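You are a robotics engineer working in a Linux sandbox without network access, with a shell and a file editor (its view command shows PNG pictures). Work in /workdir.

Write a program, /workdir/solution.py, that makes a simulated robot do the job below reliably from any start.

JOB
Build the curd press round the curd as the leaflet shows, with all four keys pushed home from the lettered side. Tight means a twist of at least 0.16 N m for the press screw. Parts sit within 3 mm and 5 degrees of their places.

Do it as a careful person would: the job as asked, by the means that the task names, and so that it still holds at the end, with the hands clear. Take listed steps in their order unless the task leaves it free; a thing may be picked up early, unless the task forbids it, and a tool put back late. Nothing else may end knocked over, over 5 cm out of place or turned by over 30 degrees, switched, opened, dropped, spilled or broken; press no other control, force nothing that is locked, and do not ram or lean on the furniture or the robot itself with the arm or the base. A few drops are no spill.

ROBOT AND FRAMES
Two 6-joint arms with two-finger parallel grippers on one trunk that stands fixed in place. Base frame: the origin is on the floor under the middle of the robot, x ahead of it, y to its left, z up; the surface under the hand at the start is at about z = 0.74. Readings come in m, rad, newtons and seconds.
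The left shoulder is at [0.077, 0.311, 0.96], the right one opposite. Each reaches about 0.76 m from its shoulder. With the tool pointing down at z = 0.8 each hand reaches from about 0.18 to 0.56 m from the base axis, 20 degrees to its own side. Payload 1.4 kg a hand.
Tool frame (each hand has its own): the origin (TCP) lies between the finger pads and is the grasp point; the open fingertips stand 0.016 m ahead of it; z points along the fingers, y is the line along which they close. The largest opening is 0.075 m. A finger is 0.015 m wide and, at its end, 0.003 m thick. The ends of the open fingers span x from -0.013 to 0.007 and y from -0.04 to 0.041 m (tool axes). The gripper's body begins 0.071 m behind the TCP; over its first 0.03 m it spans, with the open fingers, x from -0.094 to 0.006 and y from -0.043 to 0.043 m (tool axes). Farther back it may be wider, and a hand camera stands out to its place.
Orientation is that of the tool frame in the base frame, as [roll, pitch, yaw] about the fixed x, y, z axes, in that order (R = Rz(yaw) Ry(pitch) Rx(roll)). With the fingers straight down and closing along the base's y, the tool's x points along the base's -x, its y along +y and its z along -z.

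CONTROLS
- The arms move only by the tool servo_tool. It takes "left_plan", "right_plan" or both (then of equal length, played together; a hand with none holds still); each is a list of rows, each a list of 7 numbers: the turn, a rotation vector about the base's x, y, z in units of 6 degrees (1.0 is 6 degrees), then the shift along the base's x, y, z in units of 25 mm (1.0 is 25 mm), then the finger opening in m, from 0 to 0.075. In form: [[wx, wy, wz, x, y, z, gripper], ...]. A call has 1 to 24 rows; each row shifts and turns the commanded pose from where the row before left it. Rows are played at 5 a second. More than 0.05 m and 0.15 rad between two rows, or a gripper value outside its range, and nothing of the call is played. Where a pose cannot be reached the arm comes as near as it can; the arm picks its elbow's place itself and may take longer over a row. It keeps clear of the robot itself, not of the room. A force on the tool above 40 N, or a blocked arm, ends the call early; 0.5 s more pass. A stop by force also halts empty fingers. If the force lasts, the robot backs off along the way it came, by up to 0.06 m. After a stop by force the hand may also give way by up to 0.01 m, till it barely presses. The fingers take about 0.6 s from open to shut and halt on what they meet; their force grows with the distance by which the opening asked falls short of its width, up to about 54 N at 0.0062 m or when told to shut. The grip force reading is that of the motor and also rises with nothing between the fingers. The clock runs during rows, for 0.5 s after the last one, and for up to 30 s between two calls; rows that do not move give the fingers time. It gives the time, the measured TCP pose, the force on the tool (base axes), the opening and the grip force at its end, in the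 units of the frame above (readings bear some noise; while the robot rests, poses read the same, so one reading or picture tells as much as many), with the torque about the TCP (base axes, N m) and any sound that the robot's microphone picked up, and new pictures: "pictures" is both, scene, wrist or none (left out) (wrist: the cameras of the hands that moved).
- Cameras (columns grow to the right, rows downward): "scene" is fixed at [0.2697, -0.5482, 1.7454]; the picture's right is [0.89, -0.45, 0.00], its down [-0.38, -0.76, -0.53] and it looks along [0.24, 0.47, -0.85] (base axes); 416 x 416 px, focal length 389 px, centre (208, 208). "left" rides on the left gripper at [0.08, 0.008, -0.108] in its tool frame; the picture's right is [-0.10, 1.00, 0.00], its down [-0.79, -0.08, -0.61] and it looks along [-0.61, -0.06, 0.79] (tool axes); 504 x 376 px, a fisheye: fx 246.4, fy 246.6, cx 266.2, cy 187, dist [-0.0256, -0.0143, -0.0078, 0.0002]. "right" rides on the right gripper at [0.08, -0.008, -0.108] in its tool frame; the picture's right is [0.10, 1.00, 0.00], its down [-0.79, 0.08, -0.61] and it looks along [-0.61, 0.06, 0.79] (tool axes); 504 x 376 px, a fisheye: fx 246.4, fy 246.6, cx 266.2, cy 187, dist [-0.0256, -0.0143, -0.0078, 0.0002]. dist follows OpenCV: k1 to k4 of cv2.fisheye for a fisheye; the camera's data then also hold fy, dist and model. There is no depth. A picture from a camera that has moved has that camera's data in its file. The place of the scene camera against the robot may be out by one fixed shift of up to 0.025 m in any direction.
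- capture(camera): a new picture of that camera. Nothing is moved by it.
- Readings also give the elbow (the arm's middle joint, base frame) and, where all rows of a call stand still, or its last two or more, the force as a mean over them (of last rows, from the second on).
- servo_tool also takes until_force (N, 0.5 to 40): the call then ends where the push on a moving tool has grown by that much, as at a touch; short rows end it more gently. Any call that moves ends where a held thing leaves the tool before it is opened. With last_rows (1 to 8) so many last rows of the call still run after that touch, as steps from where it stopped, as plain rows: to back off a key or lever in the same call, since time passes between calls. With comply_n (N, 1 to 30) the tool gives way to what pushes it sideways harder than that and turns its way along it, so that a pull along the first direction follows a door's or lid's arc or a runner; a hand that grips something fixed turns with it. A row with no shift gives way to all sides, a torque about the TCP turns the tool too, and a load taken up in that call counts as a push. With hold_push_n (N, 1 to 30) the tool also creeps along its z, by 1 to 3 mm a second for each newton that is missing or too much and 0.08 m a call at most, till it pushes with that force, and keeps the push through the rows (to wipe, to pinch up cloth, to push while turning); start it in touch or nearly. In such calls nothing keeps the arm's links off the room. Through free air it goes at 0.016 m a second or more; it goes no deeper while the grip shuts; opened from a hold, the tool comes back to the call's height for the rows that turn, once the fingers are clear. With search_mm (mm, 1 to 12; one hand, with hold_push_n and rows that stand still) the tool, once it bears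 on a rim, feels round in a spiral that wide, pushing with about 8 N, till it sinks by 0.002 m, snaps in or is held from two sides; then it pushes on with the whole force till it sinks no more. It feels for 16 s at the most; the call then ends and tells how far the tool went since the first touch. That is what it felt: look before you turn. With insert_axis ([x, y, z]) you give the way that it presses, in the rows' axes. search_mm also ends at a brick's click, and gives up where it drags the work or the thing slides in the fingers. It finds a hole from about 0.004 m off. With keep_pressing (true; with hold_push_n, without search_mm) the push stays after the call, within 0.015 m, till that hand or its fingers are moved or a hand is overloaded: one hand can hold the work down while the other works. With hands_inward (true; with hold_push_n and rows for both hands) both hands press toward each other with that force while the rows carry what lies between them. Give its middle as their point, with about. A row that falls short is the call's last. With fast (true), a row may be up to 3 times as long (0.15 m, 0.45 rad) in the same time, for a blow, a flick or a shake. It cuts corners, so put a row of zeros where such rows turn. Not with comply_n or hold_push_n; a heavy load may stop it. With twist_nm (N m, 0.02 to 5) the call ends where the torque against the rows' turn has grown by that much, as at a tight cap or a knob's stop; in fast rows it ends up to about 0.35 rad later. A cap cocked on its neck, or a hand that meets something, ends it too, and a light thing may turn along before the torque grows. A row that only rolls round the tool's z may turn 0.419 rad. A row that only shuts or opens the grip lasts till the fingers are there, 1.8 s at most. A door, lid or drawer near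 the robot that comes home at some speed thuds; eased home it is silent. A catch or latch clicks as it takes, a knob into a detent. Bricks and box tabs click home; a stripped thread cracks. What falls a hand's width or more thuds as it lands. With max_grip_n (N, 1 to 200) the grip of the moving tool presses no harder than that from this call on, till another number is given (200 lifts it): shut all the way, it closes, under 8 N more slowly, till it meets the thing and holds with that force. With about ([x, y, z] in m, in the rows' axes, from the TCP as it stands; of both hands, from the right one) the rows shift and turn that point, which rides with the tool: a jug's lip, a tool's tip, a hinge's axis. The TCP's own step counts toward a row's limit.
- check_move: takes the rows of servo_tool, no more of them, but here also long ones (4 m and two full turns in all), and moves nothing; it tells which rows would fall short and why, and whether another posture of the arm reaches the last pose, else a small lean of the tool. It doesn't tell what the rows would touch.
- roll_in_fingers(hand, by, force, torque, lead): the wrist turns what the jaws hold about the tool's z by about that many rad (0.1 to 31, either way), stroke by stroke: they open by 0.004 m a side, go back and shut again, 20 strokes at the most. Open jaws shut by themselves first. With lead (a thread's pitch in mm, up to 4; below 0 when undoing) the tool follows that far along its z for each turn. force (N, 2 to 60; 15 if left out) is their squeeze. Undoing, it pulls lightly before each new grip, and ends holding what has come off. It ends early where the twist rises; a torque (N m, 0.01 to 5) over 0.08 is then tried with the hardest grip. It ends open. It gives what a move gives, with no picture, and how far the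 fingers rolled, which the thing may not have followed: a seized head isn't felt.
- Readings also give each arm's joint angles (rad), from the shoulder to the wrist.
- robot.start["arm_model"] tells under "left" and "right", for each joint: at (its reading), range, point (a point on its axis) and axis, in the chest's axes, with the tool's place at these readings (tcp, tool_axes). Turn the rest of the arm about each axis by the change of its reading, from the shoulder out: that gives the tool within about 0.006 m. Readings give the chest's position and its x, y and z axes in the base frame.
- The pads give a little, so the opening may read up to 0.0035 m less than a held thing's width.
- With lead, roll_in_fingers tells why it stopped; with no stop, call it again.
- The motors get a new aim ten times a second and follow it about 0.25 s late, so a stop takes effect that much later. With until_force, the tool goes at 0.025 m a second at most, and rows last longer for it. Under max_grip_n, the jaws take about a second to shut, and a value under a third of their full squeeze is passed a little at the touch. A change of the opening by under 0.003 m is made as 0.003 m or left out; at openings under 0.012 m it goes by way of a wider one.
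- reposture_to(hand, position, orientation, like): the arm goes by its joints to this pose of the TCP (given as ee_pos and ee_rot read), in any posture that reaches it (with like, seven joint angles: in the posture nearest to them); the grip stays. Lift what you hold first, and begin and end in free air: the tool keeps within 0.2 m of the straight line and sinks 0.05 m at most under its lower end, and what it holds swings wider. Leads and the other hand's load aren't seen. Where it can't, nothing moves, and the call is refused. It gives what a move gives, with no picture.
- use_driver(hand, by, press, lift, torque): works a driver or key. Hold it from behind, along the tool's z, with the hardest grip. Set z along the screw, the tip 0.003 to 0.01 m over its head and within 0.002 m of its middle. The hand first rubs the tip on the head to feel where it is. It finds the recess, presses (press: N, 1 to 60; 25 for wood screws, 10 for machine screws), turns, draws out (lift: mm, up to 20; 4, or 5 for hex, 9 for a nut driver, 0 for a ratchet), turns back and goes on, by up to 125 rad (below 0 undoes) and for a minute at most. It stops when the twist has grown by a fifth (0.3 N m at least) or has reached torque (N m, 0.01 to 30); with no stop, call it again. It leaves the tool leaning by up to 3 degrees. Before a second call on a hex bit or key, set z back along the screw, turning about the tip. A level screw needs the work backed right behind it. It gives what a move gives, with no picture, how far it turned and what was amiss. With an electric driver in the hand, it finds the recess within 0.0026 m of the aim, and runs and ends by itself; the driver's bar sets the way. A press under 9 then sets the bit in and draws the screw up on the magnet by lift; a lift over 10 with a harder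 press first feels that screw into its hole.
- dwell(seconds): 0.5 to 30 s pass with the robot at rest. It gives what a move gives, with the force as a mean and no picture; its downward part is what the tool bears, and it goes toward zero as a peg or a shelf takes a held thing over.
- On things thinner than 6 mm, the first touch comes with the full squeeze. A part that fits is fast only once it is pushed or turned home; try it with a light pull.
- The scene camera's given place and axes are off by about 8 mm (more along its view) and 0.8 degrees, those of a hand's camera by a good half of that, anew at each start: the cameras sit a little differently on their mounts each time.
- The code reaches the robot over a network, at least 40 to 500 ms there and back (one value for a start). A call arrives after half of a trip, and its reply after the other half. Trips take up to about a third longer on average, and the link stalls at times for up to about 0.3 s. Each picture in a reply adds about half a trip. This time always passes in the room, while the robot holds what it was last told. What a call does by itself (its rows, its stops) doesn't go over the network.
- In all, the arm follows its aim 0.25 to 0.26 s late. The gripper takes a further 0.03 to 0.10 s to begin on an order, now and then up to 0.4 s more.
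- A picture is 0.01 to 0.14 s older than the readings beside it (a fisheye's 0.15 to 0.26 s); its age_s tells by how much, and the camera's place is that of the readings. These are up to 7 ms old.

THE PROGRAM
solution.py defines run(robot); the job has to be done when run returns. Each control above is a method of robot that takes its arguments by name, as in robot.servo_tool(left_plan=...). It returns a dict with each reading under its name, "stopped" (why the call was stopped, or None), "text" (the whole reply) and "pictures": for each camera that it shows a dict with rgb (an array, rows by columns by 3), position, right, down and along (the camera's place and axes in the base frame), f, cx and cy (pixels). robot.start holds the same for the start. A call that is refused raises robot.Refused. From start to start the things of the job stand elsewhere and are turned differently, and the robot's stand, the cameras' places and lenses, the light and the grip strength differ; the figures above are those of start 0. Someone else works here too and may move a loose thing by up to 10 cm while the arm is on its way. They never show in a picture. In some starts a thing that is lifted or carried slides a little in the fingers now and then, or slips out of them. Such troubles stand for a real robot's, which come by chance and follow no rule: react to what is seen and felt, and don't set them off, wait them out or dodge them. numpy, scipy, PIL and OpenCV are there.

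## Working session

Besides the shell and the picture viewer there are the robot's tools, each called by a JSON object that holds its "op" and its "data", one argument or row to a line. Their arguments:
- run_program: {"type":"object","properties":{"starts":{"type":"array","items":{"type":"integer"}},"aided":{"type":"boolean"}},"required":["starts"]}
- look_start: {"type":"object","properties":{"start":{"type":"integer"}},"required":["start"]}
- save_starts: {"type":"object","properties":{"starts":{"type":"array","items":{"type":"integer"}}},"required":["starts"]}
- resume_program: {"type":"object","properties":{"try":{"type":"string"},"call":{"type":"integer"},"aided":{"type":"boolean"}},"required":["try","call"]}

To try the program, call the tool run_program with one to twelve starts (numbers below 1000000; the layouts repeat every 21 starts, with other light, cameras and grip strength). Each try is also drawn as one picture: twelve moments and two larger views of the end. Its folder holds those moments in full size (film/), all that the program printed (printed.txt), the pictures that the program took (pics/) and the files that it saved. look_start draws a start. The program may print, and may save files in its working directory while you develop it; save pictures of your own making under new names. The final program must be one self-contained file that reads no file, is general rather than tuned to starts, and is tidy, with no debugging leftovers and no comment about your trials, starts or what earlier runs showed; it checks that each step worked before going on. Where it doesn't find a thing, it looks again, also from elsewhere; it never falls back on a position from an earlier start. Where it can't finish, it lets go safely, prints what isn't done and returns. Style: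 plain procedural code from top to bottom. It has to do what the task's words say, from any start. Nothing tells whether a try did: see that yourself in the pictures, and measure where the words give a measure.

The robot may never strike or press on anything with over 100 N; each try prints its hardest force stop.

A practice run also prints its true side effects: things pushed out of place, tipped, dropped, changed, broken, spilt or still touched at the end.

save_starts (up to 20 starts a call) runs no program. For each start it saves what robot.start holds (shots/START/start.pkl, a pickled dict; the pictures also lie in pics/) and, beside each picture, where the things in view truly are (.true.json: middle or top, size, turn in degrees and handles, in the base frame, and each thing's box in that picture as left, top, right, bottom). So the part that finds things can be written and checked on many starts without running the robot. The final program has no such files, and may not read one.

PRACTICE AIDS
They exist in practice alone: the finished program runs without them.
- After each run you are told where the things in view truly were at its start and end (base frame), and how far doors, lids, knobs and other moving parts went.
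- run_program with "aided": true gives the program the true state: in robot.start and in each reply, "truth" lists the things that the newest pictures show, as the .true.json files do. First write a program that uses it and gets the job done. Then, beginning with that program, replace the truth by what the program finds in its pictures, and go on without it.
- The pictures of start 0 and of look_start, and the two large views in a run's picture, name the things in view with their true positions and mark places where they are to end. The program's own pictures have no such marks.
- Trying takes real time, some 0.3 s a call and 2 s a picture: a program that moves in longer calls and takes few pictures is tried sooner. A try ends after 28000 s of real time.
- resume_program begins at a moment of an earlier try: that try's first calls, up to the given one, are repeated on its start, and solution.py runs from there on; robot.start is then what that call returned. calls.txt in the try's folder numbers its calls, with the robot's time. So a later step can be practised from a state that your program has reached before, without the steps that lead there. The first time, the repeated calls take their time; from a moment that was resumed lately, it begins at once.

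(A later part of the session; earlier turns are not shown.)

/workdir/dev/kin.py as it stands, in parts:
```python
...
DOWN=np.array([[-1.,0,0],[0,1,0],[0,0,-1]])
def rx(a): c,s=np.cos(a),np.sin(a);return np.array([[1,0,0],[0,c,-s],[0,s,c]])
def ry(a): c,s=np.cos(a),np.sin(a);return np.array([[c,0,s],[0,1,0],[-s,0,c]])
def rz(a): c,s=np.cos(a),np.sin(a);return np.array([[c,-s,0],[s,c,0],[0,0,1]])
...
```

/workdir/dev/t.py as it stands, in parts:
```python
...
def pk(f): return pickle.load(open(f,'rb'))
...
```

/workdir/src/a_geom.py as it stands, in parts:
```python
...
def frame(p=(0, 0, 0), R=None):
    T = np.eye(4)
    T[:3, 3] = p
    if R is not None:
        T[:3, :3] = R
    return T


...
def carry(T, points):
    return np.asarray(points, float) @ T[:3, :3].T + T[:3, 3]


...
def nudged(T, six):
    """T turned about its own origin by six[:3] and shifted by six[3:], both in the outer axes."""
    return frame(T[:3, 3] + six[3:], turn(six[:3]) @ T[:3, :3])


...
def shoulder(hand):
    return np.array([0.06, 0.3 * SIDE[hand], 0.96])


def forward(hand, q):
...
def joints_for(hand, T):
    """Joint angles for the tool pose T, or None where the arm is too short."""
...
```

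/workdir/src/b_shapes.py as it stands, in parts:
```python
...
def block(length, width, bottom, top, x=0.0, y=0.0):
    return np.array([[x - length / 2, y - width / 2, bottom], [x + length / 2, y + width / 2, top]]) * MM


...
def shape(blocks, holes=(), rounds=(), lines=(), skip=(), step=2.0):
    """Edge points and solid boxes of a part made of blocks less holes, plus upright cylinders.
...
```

View /workdir/tmp/a.png

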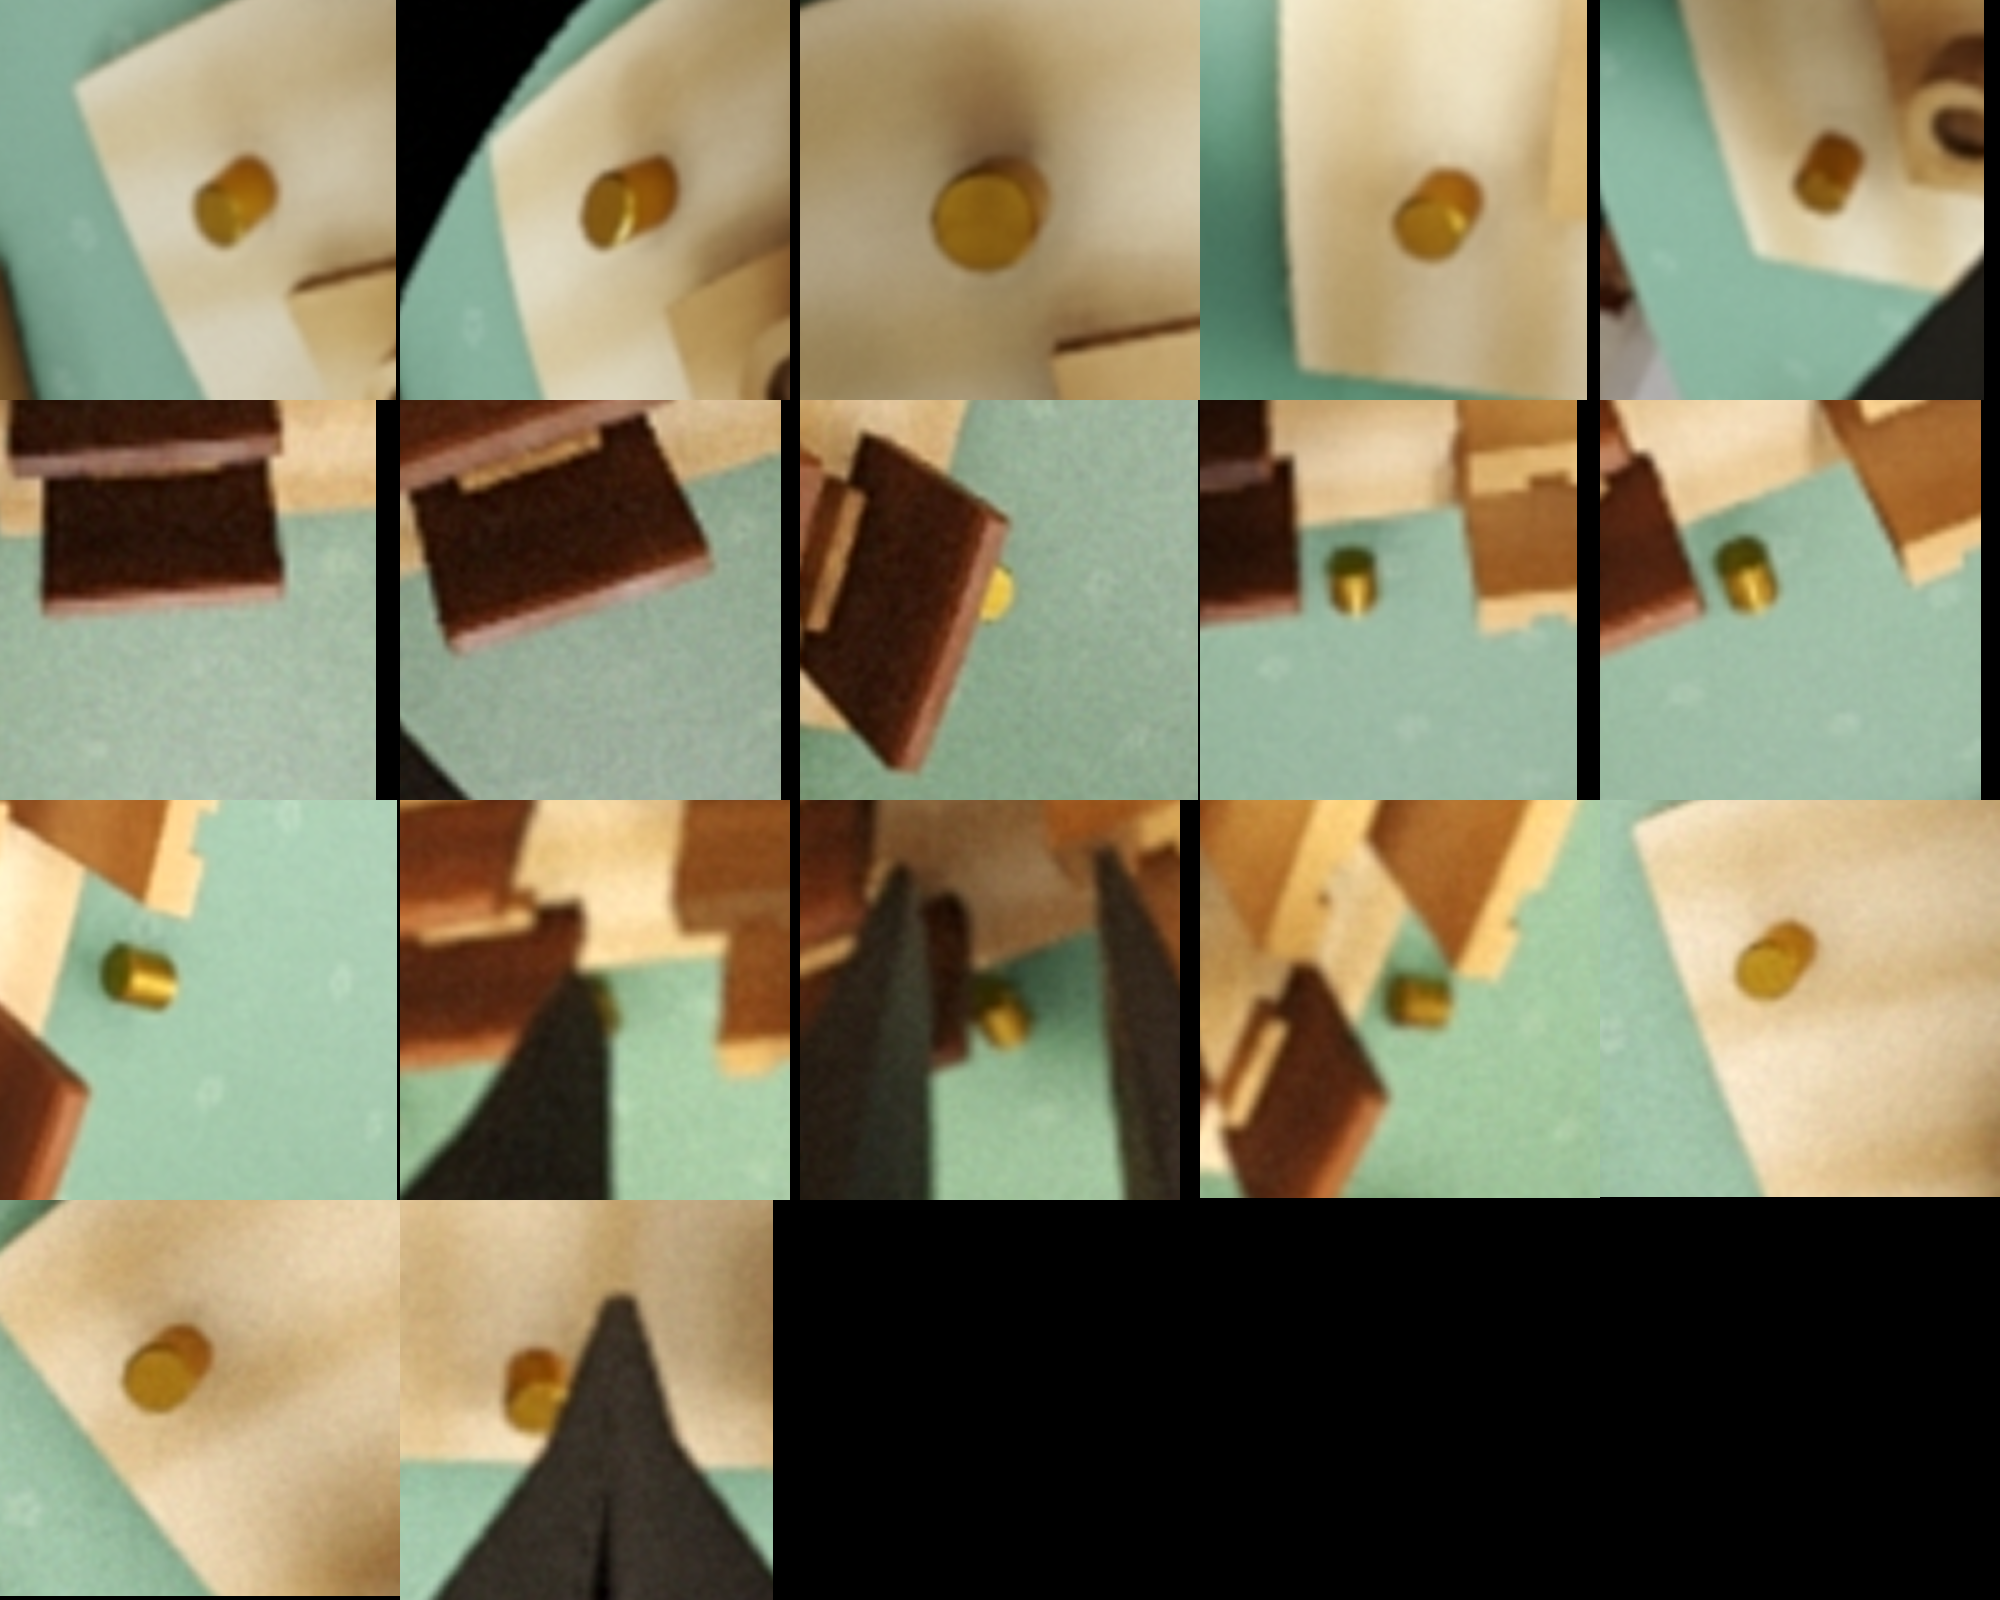

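View /workdir/tmp/b.png

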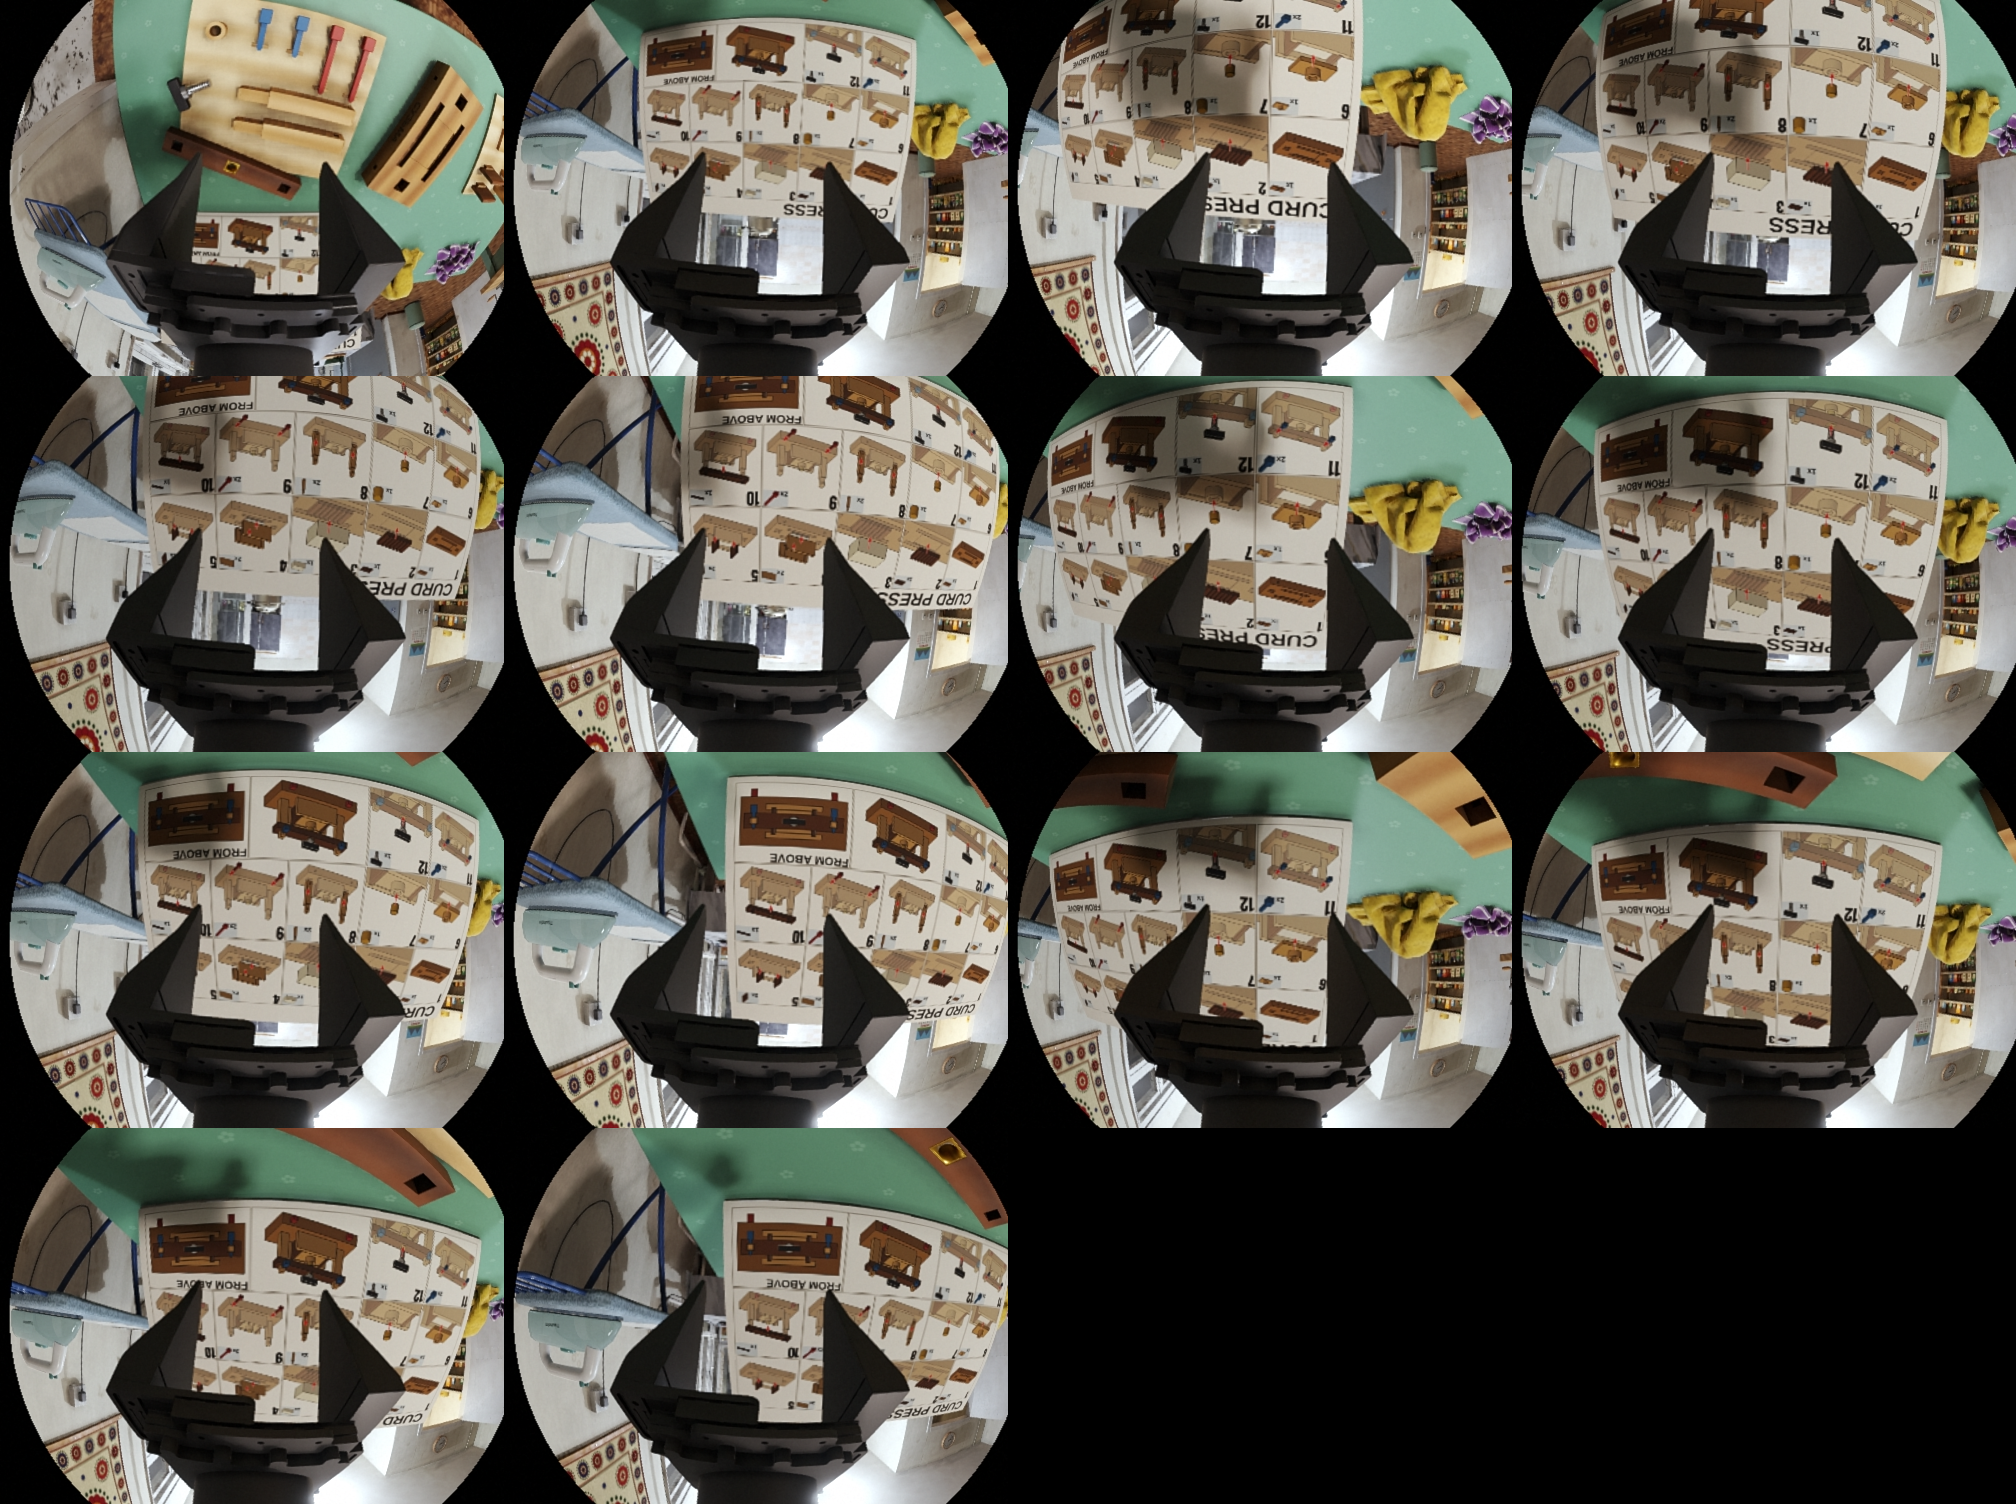

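```bash
cd /workdir; cat > src/c_parts.py <<'E'


BOTH = (-1, 1)
BASE = shape([block(270, 130, -40, 0)],
             [block(26.4, 26.4, -32, 1, x=100 * s) for s in BOTH] + [block(140.6, 14.4, -12, 1, y=37.4 * s) for s in BOTH]
             + [block(89, 62, -3, 1)] + [block(9, 110, -23, -14, x=100 * s, y=-20) for s in BOTH], step=4)
E
time python3 dev/calib0.py | tail -1
cat > dev/calib1.py <<'E'
exec(open('/workdir/dev/t.py').read())
D=[o for o in pk('dev/calib0.pkl') if o['score']>.6 and o['length']>400]
print(len(D))
def chain(hand,q):
    s=SIDE[hand];R=rz(-s*q[0]);p=shoulder(hand);ax=[-s*Z];pts=[p.copy()];p=p+.02*R[:,0]
    for angle,link in ((q[1],UPPER_ARM),(q[2]-np.pi/2,FOREARM),(q[3]-np.pi/2,-WRIST*Z)):
        ax.append(R[:,1]);pts.append(p);R=R@ry(angle);p=p+R@link
    ax.append(s*R[:,0]);pts.append(p);R=R@rx(s*(q[4]-np.pi/2));ax.append(s*R[:,2]);pts.append(p);R=R@rz(s*q[5])@DOWN
    return np.array(ax),np.array(pts),frame(p+R@WRIST_TO_TCP,R)
def grav(hand,q):
    ax,pts,T=chain(hand,q)
    ms=[(1,1.4,(pts[1]+pts[2])/2),(2,1.0,(pts[2]+pts[3])/2),(3,.45,(pts[3]+pts[4])/2),(4,.4,pts[4]+T[:3,2]*.02),(5,.7,carry(T,[-.04,0,-.09]))]
    return np.array([sum(np.cross(c-pts[j],[0,0,-9.81*m])@ax[j] for k,m,c in ms if k>=j) for j in range(6)])
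def jac(hand,q):
    ax,pts,T=chain(hand,q);return np.vstack([ax.T,np.cross(ax,T[:3,3]-pts).T])
for o in D:
    o['q']=joints_for(o['h'],o['read']);o['g']=grav(o['h'],o['q']);o['tau']=jac(o['h'],o['q'])[3:].T@o['F']
    o['C']=np.linalg.inv(o['info'])
def run(feat,sig,label,show=False):
  allr=[];P=[]
  for s in (1,3,5,6,10,13):
    for h in HANDS:
      O=[o for o in D if o['s']==s and o['h']==h]
      def res(x,raw=False):
        out=[]
        for o in O:
            dq,dm=feat(o,x)
            TB=nudged(o['TB'],np.r_[0,0,x[-3],x[-2],x[-1],0])
            seen=forward(h,o['q']+dq)@nudged(np.eye(4),dm)@o['m']@o['seen']
            e=gap(TB,seen)
            out.append(e/np.r_[[DEG]*3,[MM]*3] if raw else np.linalg.cholesky(np.linalg.inv(4*o['C']+np.diag(np.r_[[.2*DEG]*3,[.7*MM]*3]**2))).T@e)
        return np.array(out) if raw else np.r_[np.ravel(out),x/np.r_[sig,.3*DEG,.3*MM,.3*MM]]
      r=least_squares(res,np.zeros(len(sig)+3),loss='soft_l1',x_scale=np.r_[sig,.3*DEG,.3*MM,.3*MM]);e=res(r.x,True);allr.append(e);P.append(r.x[:-3])
      if show: print(s,h[0],len(O),np.round(r.x[:-3]/DEG,2),np.round(np.median(abs(e),0)*1.48,2))
  e=np.vstack(allr);print(label,np.round(np.median(abs(e),0)*1.48,2),np.round(np.percentile(abs(e),90,0),2));return np.array(P)
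if __name__=='__main__':
  z=np.zeros(6)
  run(lambda o,x:(x[:6],z),np.r_[[2*DEG]*6],'off',True)
  run(lambda o,x:(x[:6]+x[6:12]*o['g'],z),np.r_[[2*DEG]*6,1e-4,.3*DEG,.3*DEG,1*DEG,1*DEG,1*DEG],'off+sag',True)
  run(lambda o,x:(x[:6]+x[6:12]*np.tanh(o['g']/.05),z),np.r_[[2*DEG]*6,[1*DEG]*6],'off+lash',True)
  run(lambda o,x:(x[:6],x[6:12]),np.r_[[2*DEG]*6,[1*DEG]*3,[3*MM]*3],'off+mount',True)
E
time python3 dev/calib1.py
```

```text
[0.   0.75 0.77 0.78 0.78 0.79 0.79 0.8  0.8  0.81 0.81 0.81 0.82 0.82 0.83 0.83 0.83 0.84 0.84 0.84 0.85 0.85 0.85 0.88]
136
1 l 12 [ 0.02 -1.01  1.11 -1.32  0.22  0.71] [0.39 0.34 0.19 2.06 0.72 1.78]
1 r 11 [-0.13  0.95 -1.54  1.59  0.96  3.48] [0.78 1.27 0.15 0.63 1.92 0.99]
3 l 12 [ 0.9  -1.21  1.36 -1.79  1.89 -1.07] [0.75 0.59 0.24 1.61 1.02 1.86]
3 r 11 [-0.11 -0.92  1.21 -2.95 -1.01 -1.51] [0.68 0.72 0.16 1.16 0.75 0.94]
5 l 11 [-0.97  0.45 -0.6   0.96 -1.72 -0.46] [0.77 0.95 0.85 2.3  2.02 1.36]
5 r 11 [ 0.28  0.32 -0.47  0.67  1.13 -0.64] [0.78 0.24 0.11 1.25 2.11 0.49]
6 l 11 [-0.31  1.1  -1.92  1.95  0.31 -0.2 ] [0.91 0.73 0.22 1.99 1.75 0.88]
6 r 11 [-0.78  1.5  -2.11  3.24  0.1   3.17] [0.41 0.11 0.18 2.39 1.49 1.15]
10 l 11 [ 0.32 -3.66  5.41 -5.7   0.05  0.27] [1.55 0.26 0.28 1.52 4.78 3.93]
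10 r 12 [ 0.1  -1.1   1.13 -1.34  0.1   0.72] [0.47 0.4  0.21 1.62 0.87 1.54]
13 l 12 [-0.72  0.5  -1.    1.48 -0.72  1.43] [0.53 0.51 0.21 1.57 1.35 1.26]
13 r 11 [-0.5   1.09 -1.57  1.65  0.17 -1.96] [0.48 0.53 0.16 1.35 1.91 0.84]
off [0.69 0.52 0.2  1.56 1.54 1.14] [0.85 0.84 0.46 2.97 4.27 2.5 ]
1 l 12 [ 0.16 -2.53 -0.24 -1.45  0.4   0.71  0.    0.14  0.31  0.12  0.12  0.01] [0.17 0.35 0.12 0.94 0.39 0.48]
1 r 11 [-0.03  0.36 -1.95  0.84  1.13  3.22 -0.    0.03  0.16  0.73 -0.2   0.  ] [0.55 1.02 0.22 0.51 1.45 0.4 ]
3 l 12 [ 1.04 -2.41 -0.32 -1.82  2.13 -1.3  -0.    0.12  0.29  0.43  0.02  0.04] [0.39 0.55 0.17 0.84 1.44 1.08]
3 r 11 [ 0.37 -4.23  1.17 -3.54 -0.48 -1.32 -0.    0.18  0.36  0.1   2.28 -0.  ] [0.3  0.6  0.21 0.6  0.79 0.66]
5 l 11 [-0.76  0.08 -4.23  1.21 -1.41 -0.53  0.    0.03  0.61  0.22  1.8   0.  ] [0.16 0.84 0.64 0.9  1.49 0.69]
5 r 11 [ 0.4   0.02 -1.37  0.71  1.29 -0.83  0.    0.04  0.11  0.51  0.07  0.  ] [0.5  0.3  0.19 0.48 1.69 0.45]
6 l 11 [-0.1   1.09 -3.89  2.01  0.65 -0.33 -0.    0.01  0.28  0.47  0.93  0.01] [0.27 0.75 0.26 0.74 2.23 0.98]
6 r 11 [-0.93  3.39 -2.76  2.91 -0.08  2.5  -0.   -0.11 -0.09  1.3  -0.49  0.  ] [0.4  0.2  0.13 0.94 1.31 0.77]
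10 l 11 [ 0.68 -4.36 -6.42 -4.23  0.74  0.35 -0.    0.08  2.01 -1.36  1.58  0.01] [0.63 0.3  0.12 0.86 2.34 2.87]
10 r 12 [ 0.22 -2.18  0.15 -1.53  0.26  0.7   0.    0.09  0.22  0.29  0.87  0.05] [0.23 0.4  0.25 1.19 0.53 0.67]
13 l 12 [-0.6   0.32 -1.47  1.27 -0.59  1.24  0.    0.03  0.05  0.87  0.62  0.01] [0.32 0.37 0.18 1.06 1.45 0.81]
13 r 11 [-0.43  1.92 -3.54  1.52  0.19 -2.28 -0.   -0.04  0.25  0.8  -0.93 -0.01] [0.33 0.45 0.14 0.72 1.4  0.47]
off+sag [0.32 0.45 0.19 0.87 1.45 0.71] [0.58 0.71 0.45 1.85 3.8  1.95]
1 l 12 [ 0.09 -0.88  0.94 -1.51  0.25  0.6  -0.   -0.2   0.22  0.28  0.12  0.07] [0.27 0.37 0.15 1.74 1.06 1.82]
1 r 11 [-0.1   0.79 -1.3   1.34  0.99  3.39  0.    0.19 -0.28  0.29 -0.14  0.06] [0.76 1.32 0.16 0.96 1.63 0.87]
3 l 12 [ 1.06 -0.94  0.99 -1.99  1.97 -1.16 -0.   -0.22  0.23  0.37  0.25  0.95] [0.36 0.49 0.13 1.56 1.39 1.61]
3 r 11 [-0.04 -0.74  0.82 -2.93 -0.93 -1.65 -0.   -0.18  0.19  0.32  0.33 -0.16] [0.6  0.72 0.27 1.66 1.35 1.51]
5 l 11 [-0.93  0.36 -0.56  0.88 -1.69 -0.52  0.    0.09 -0.14  0.26  0.31 -0.  ] [0.6  0.99 0.7  1.74 2.18 1.44]
5 r 11 [ 0.37  0.37 -0.61  0.66  1.2  -0.81  0.    0.09 -0.15  0.23  0.11 -0.08] [0.63 0.29 0.14 0.78 1.61 0.46]
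6 l 11 [-0.18  1.17 -2.26  2.17  0.55 -0.36 -0.    0.26 -0.4   0.41  0.14  0.11] [0.37 0.8  0.31 1.59 1.97 0.87]
6 r 11 [-0.69  1.11 -1.56  2.83  0.16  3.01  0.    0.25 -0.32  0.41 -0.01  0.15] [0.22 0.08 0.16 1.98 1.56 0.82]
10 l 11 [ 0.38 -3.2   4.79 -5.68  0.13  0.34 -0.   -0.47  0.52  0.16  0.25  0.24] [1.3  0.3  0.27 2.14 3.12 4.48]
10 r 12 [ 0.19 -0.93  0.93 -1.58  0.17  0.64 -0.   -0.22  0.22  0.33  0.2   0.58] [0.29 0.31 0.22 0.93 0.95 1.62]
13 l 12 [-0.56  0.39 -0.82  1.23 -0.63  1.49 -0.    0.1  -0.19  0.28  0.28  0.43] [0.31 0.44 0.15 0.83 1.79 0.8 ]
13 r 11 [-0.46  0.88 -1.27  1.31  0.2  -2.1  -0.    0.21 -0.28  0.35 -0.12 -0.26] [0.42 0.4  0.14 2.11 1.81 0.91]
off+lash [0.43 0.45 0.2  1.54 1.51 1.15] [0.71 0.85 0.46 2.54 3.99 2.22]
1 l 12 [ 0.06  0.    0.47 -1.    0.18  0.59 -0.35 -0.66 -0.09  0.03 -0.04 -0.25] [0.42 0.31 0.2  0.76 0.86 1.09]
1 r 11 [-0.1   1.35 -0.92  0.82  1.16  2.96 -0.01 -0.44  0.34 -0.07  0.07 -0.34] [0.65 0.9  0.23 0.32 1.86 0.77]
3 l 12 [ 0.94 -0.04  0.12 -0.9   1.79 -0.87 -0.58 -0.84  0.23  0.05 -0.02 -0.22] [0.71 0.38 0.29 0.76 1.28 0.6 ]
3 r 11 [ 0.25 -0.22  0.77 -2.6  -0.95 -1.13  0.63 -0.77 -0.29  0.22  0.02 -0.37] [0.39 0.46 0.35 0.67 1.35 0.87]
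5 l 11 [-0.89  1.26 -0.17  0.01 -1.06 -0.51  0.38 -0.41  0.3  -0.08 -0.14 -0.49] [0.45 0.49 0.85 1.13 1.65 0.68]
5 r 11 [ 0.31  0.86 -0.58  0.41  1.25 -0.61  0.04 -0.14 -0.22 -0.    0.05 -0.21] [0.49 0.21 0.18 0.83 1.57 0.35]
6 l 11 [-0.19  1.9  -1.57  1.31  0.7  -0.35  0.02 -0.6   0.19 -0.14 -0.07 -0.45] [0.46 0.4  0.31 0.63 1.07 1.53]
6 r 11 [-1.03  1.71 -1.51  2.38  0.05  2.59  0.03  0.1   0.25 -0.17  0.12 -0.2 ] [0.42 0.18 0.14 1.68 2.22 1.07]
10 l 11 [ 0.7  -1.54  3.68 -5.16  1.13  0.26  0.45 -0.86  0.01  0.03 -0.05 -0.57] [0.52 0.3  0.18 0.66 1.59 1.84]
10 r 12 [ 0.12 -0.09  0.44 -1.04  0.07  0.63  0.39 -0.6   0.08  0.03  0.05 -0.26] [0.48 0.39 0.28 0.98 0.86 0.87]
13 l 12 [-0.49  1.32 -0.95  0.97 -0.55  1.12 -0.01 -0.21 -0.27 -0.09  0.01 -0.38] [0.35 0.47 0.2  1.14 1.24 0.68]
13 r 11 [-0.69  1.33 -0.58  0.72  0.01 -1.82  0.26 -0.24 -0.51 -0.19  0.09 -0.33] [0.3  0.54 0.16 0.79 1.63 0.73]
off+mount [0.43 0.39 0.22 0.83 1.41 0.86] [0.68 0.68 0.52 2.27 3.47 1.8 ]
real	1m3.634s
user	1m0.060s
sys	0m2.667s

real	0m57.171s
user	0m54.065s
sys	0m0.077s
```

```bash
cd /workdir; cat > dev/calib2.py <<'E'
__name__='x';exec(open('/workdir/dev/calib1.py').read())
U=np.r_[[DEG]*3,[MM]*3]
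def about(J,p,to): # twist columns at p -> at to
    J=J.copy();J[3:]+=np.cross(J[:3].T,to-p).T;return J
for o in D:
    T=o['read'];o['obj']=T@o['m']@o['seen'];c=o['obj'][:3,3]
    o['J']=about(jac(o['h'],o['q']),T[:3,3],c);o['e']=gap(o['obj'],o['TB'])
    o['Jm']=about(np.kron(np.eye(2),T[:3,:3]),T[:3,3],c)
    cam=T@o['m'];o['Jc']=about(np.kron(np.eye(2),cam[:3,:3]),cam[:3,3],c);o['Js']=np.r_[0,0,0,c-cam[:3,3]]
    o['W']=np.linalg.cholesky(np.linalg.inv(3*o['C']+o['J']@o['J'].T*(.1*DEG)**2+np.diag(np.r_[[.1*DEG]*3,[.3*MM]*3]**2))).T
for s in (1,3,5,6,10,13):
  for h in HANDS:
    for o in D:
      if o['s']==s and o['h']==h:
        p=pk(f"runs/006_start{s}/r{o['k']-1:03d}.pkl") if o['k']>1 else pk(f'shots/{s}/start.pkl')
        o['dir']=np.tanh((o['q']-np.delete(p[h+'_joint angles'],2))/.02)
G=[[o for o in D if o['s']==s and o['h']==h] for s in (1,3,5,6,10,13) for h in HANDS]
F={'off':lambda o:o['J']*1.5*DEG,'sag':lambda o:o['J']*o['g']*np.array([0,.2,.3,.7,1,1])*DEG,'lash':lambda o:o['J']*np.tanh(o['g']/.05)*.5*DEG,
'gain':lambda o:o['J']*(o['q']-[0,.8,1.5,1,1.57,0])*.015,'sin':lambda o:np.hstack([o['J']*np.sin(o['q']),o['J']*np.cos(o['q'])])*1*DEG,
'sin2':lambda o:np.hstack([o['J']*np.sin(2*o['q']),o['J']*np.cos(2*o['q'])])*.5*DEG,
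'mount':lambda o:o['Jm']*np.r_[[.5*DEG]*3,[2*MM]*3],'scale':lambda o:o['Js'][:,None]*.01,'dir':lambda o:o['J']*o['dir']*.3*DEG,
'root':lambda o:np.eye(6)*np.r_[[.5*DEG]*3,[3*MM]*3],'tau':lambda o:o['J']*o['tau']*.2*DEG,
'tb':lambda o:np.eye(6)[:,2:5]*[.3*DEG,.3*MM,.3*MM]}
def ev(names,show=False):
    L=0;E=[];XS=[]
    for O in G:
        A=np.vstack([o['W']@np.hstack([F[n](o) for n in names+['tb']]) for o in O]);b=np.concatenate([o['W']@o['e'] for o in O])
        w=np.ones(len(b))
        for _ in range(6):
            H=A.T@(A*w[:,None])+np.eye(A.shape[1]);x=np.linalg.solve(H,A.T@(w*b));r=b-A@x;w=1/(1+r*r/6)
        L+=(6*np.log(1+r*r/6)).sum()+x@x+np.linalg.slogdet(H)[1]
        E+=[np.linalg.solve(o['W'],r[6*i:6*i+6])/U for i,o in enumerate(O)];XS.append(x)
        if show: print(O[0]['s'],O[0]['h'][0],np.round(x[:-3],1))
    print(names,round(L),np.round(np.median(np.abs(E),0)*1.48,2),np.round(np.percentile(np.abs(E),90,0),2));return L
if 1:
  cur=['off'];ev(cur)
  for it in range(4):
    sc={n:ev(cur+[n]) for n in F if n not in cur+['tb']};cur.append(min(sc,key=sc.get));print()
  ev(cur,True)
E
python3 dev/calib2.py
```

```text
136
['off'] 1895 [0.36 0.29 0.21 2.03 1.91 2.23] [0.55 0.7  0.51 3.75 4.5  3.89]
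['off', 'sag'] 1737 [0.25 0.39 0.18 1.08 1.67 0.95] [0.47 0.63 0.47 2.32 3.82 2.18]
['off', 'lash'] 1875 [0.31 0.33 0.19 1.69 1.85 1.86] [0.55 0.74 0.48 2.86 4.14 3.99]
['off', 'gain'] 1769 [0.31 0.38 0.26 1.12 1.24 1.14] [0.48 0.66 0.43 2.48 2.51 2.82]
['off', 'sin'] 1784 [0.29 0.38 0.22 1.07 1.26 1.03] [0.47 0.69 0.42 2.2  2.17 2.73]
['off', 'sin2'] 1779 [0.27 0.4  0.23 1.01 1.28 1.02] [0.47 0.71 0.41 2.29 2.2  2.49]
['off', 'mount'] 1693 [0.35 0.31 0.2  1.22 1.64 1.35] [0.47 0.66 0.5  2.6  3.43 2.47]
['off', 'scale'] 1798 [0.38 0.35 0.19 2.13 1.43 2.48] [0.58 0.71 0.49 3.55 2.56 3.91]
['off', 'dir'] 2003 [0.32 0.32 0.19 1.59 1.53 2.  ] [0.53 0.71 0.45 3.65 3.7  3.65]
['off', 'root'] 1311 [0.18 0.23 0.2  0.93 1.21 0.94] [0.36 0.41 0.45 2.21 2.66 1.76]
['off', 'tau'] 1960 [0.36 0.33 0.19 1.94 1.89 2.03] [0.51 0.71 0.48 3.95 4.38 3.91]

['off', 'root', 'sag'] 1337 [0.18 0.21 0.18 0.75 1.08 0.63] [0.32 0.52 0.4  1.38 2.09 1.37]
['off', 'root', 'lash'] 1370 [0.17 0.17 0.19 0.82 1.29 0.93] [0.36 0.43 0.42 2.16 2.42 1.65]
['off', 'root', 'gain'] 1392 [0.17 0.22 0.17 0.83 0.91 0.73] [0.3  0.5  0.37 1.34 1.99 1.5 ]
['off', 'root', 'sin'] 1433 [0.17 0.22 0.17 0.85 0.88 0.73] [0.31 0.49 0.34 1.44 1.9  1.44]
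['off', 'root', 'sin2'] 1442 [0.17 0.23 0.18 0.86 0.86 0.68] [0.31 0.52 0.35 1.39 1.93 1.46]
['off', 'root', 'mount'] 1342 [0.18 0.2  0.18 0.8  1.14 0.76] [0.32 0.46 0.41 1.8  2.03 1.48]
['off', 'root', 'scale'] 1309 [0.16 0.23 0.2  1.02 1.06 0.9 ] [0.34 0.4  0.45 1.98 2.05 1.67]
['off', 'root', 'dir'] 1462 [0.18 0.23 0.21 0.78 1.1  0.91] [0.37 0.42 0.4  1.45 2.27 1.55]
['off', 'root', 'tau'] 1404 [0.18 0.22 0.18 0.8  1.19 0.95] [0.35 0.43 0.43 1.93 2.67 1.6 ]

['off', 'root', 'scale', 'sag'] 1336 [0.18 0.2  0.17 0.72 1.1  0.69] [0.31 0.52 0.4  1.47 2.1  1.21]
['off', 'root', 'scale', 'lash'] 1365 [0.17 0.18 0.18 0.87 1.11 0.81] [0.33 0.43 0.42 1.96 1.96 1.62]
['off', 'root', 'scale', 'gain'] 1398 [0.17 0.21 0.17 0.81 0.95 0.72] [0.3  0.5  0.38 1.46 1.85 1.4 ]
['off', 'root', 'scale', 'sin'] 1440 [0.17 0.22 0.15 0.81 0.92 0.73] [0.31 0.51 0.35 1.42 1.81 1.35]
['off', 'root', 'scale', 'sin2'] 1450 [0.17 0.21 0.18 0.8  0.87 0.67] [0.31 0.53 0.33 1.43 1.89 1.42]
['off', 'root', 'scale', 'mount'] 1348 [0.15 0.21 0.18 0.79 1.09 0.78] [0.31 0.44 0.41 1.55 1.86 1.51]
['off', 'root', 'scale', 'dir'] 1458 [0.17 0.22 0.2  0.75 0.88 0.84] [0.36 0.41 0.4  1.33 1.97 1.58]
['off', 'root', 'scale', 'tau'] 1399 [0.17 0.2  0.19 0.9  1.08 0.8 ] [0.33 0.42 0.43 1.69 2.08 1.69]

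['off', 'root', 'scale', 'sag', 'lash'] 1390 [0.17 0.21 0.19 0.83 1.11 0.68] [0.32 0.5  0.41 1.48 1.97 1.21]
['off', 'root', 'scale', 'sag', 'gain'] 1433 [0.17 0.2  0.17 0.76 0.98 0.71] [0.3  0.5  0.37 1.27 1.84 1.29]
['off', 'root', 'scale', 'sag', 'sin'] 1470 [0.17 0.2  0.16 0.77 0.89 0.68] [0.32 0.5  0.34 1.43 1.8  1.21]
['off', 'root', 'scale', 'sag', 'sin2'] 1484 [0.17 0.21 0.17 0.78 0.89 0.68] [0.33 0.54 0.33 1.41 1.83 1.28]
['off', 'root', 'scale', 'sag', 'mount'] 1388 [0.17 0.19 0.17 0.74 1.07 0.62] [0.32 0.48 0.39 1.3  1.82 1.11]
['off', 'root', 'scale', 'sag', 'dir'] 1494 [0.19 0.22 0.19 0.66 0.72 0.67] [0.34 0.46 0.38 1.08 1.6  1.34]
['off', 'root', 'scale', 'sag', 'tau'] 1427 [0.16 0.19 0.18 0.74 1.06 0.68] [0.32 0.48 0.4  1.29 2.11 1.3 ]

1 l [ 0.  -0.4 -0.2 -0.8  0.1  0.4  0.5 -1.1 -0.  -0.7  0.3  0.5  0.2  0.   0.3  0.4  0.2  0.   0.  -0.2 -0.3 -0.2 -0.4  0.2 -1.3]
1 r [-0.  -0.4 -0.3  0.3  0.5  2.1 -1.6 -1.3  0.4  0.5 -0.1 -0.1  0.4  0.   0.2  0.6  0.2  0.5  0.   0.2 -0.2  0.8 -0.3 -0.4 -0.3]
3 l [ 0.5 -0.5  0.1 -1.   1.2 -0.7  0.5 -1.5  0.2 -0.4 -0.   0.9  0.1  0.   0.2  0.2  0.5  0.   0.  -0.2 -0.   0.3 -0.3 -0.1 -0.7]
3 r [ 0.1 -0.7 -0.1 -1.6 -0.6 -1.  -0.8 -0.6 -1.  -2.  -0.7 -0.3  0.2  0.   0.2  0.2  0.5  1.3 -0.   0.2 -0.5 -0.3  0.6 -0.3 -0.6]
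5 l [-0.7 -0.1 -0.   0.4 -1.  -0.1  0.9 -1.8  0.1  0.7 -0.5  0.6  0.3  0.   0.2  0.3  0.1  0.8 -0.   0.6 -0.3  0.1 -0.3 -0.6 -1. ]
5 r [ 0.3 -0.2 -0.2  0.5  0.8 -0.3 -0.8 -1.2  0.7  0.9  0.   0.5  0.5  0.   0.2  0.1  0.4  0.3 -0.  -0.3 -0.  -0.1 -0.2 -0.3 -0.4]
6 l [-0.2  0.4 -0.5  1.   0.3  0.1  1.5 -1.6 -0.4  0.8 -0.2  1.   0.6  0.   0.1  0.1 -0.2  0.9  0.   0.5 -0.5 -0.1 -0.3  0.1 -1.6]
6 r [-0.6 -0.  -0.3  1.6  0.   2.1 -0.7 -0.3  0.5  1.9  0.6  0.3  0.9  0.   0.1  0.1  0.6  0.3  0.   0.3  0.   0.7  0.2  0.1 -0. ]
10 l [ 0.2 -0.4 -0.6 -1.7  0.3  0.1  0.4 -1.7  0.9 -1.9  0.6  0.3  0.   0.   0.1  0.6  0.5  0.4  0.   0.2 -0.5 -0.   0.2 -0.1 -1.3]
10 r [ 0.  -0.6  0.  -0.6 -0.1  0.4 -0.7 -0.7 -0.3 -0.9 -0.3 -0.1  0.1  0.   0.2  0.2  0.3  0.3  0.1  0.5 -0.4  0.2 -0.4 -0.2 -0.7]
13 l [-0.4 -0.  -0.3  0.4 -0.4  1.   0.4 -0.9 -0.1  0.5 -0.2  1.1  0.1  0.   0.3  0.3  0.2  0.4  0.   0.  -0.  -0.3 -0.7  0.2 -1.3]
13 r [-0.3 -0.1 -0.3  0.8  0.1 -0.9 -0.8 -1.2  0.5  1.8  0.8  0.5  0.7  0.   0.1  0.3  0.5  0.  -0.  -0.2 -0.1 -0.3  0.1 -0.2 -0.7]
['off', 'root', 'scale', 'sag', 'mount'] 1388 [0.17 0.19 0.17 0.74 1.07 0.62] [0.32 0.48 0.39 1.3  1.82 1.11]
```

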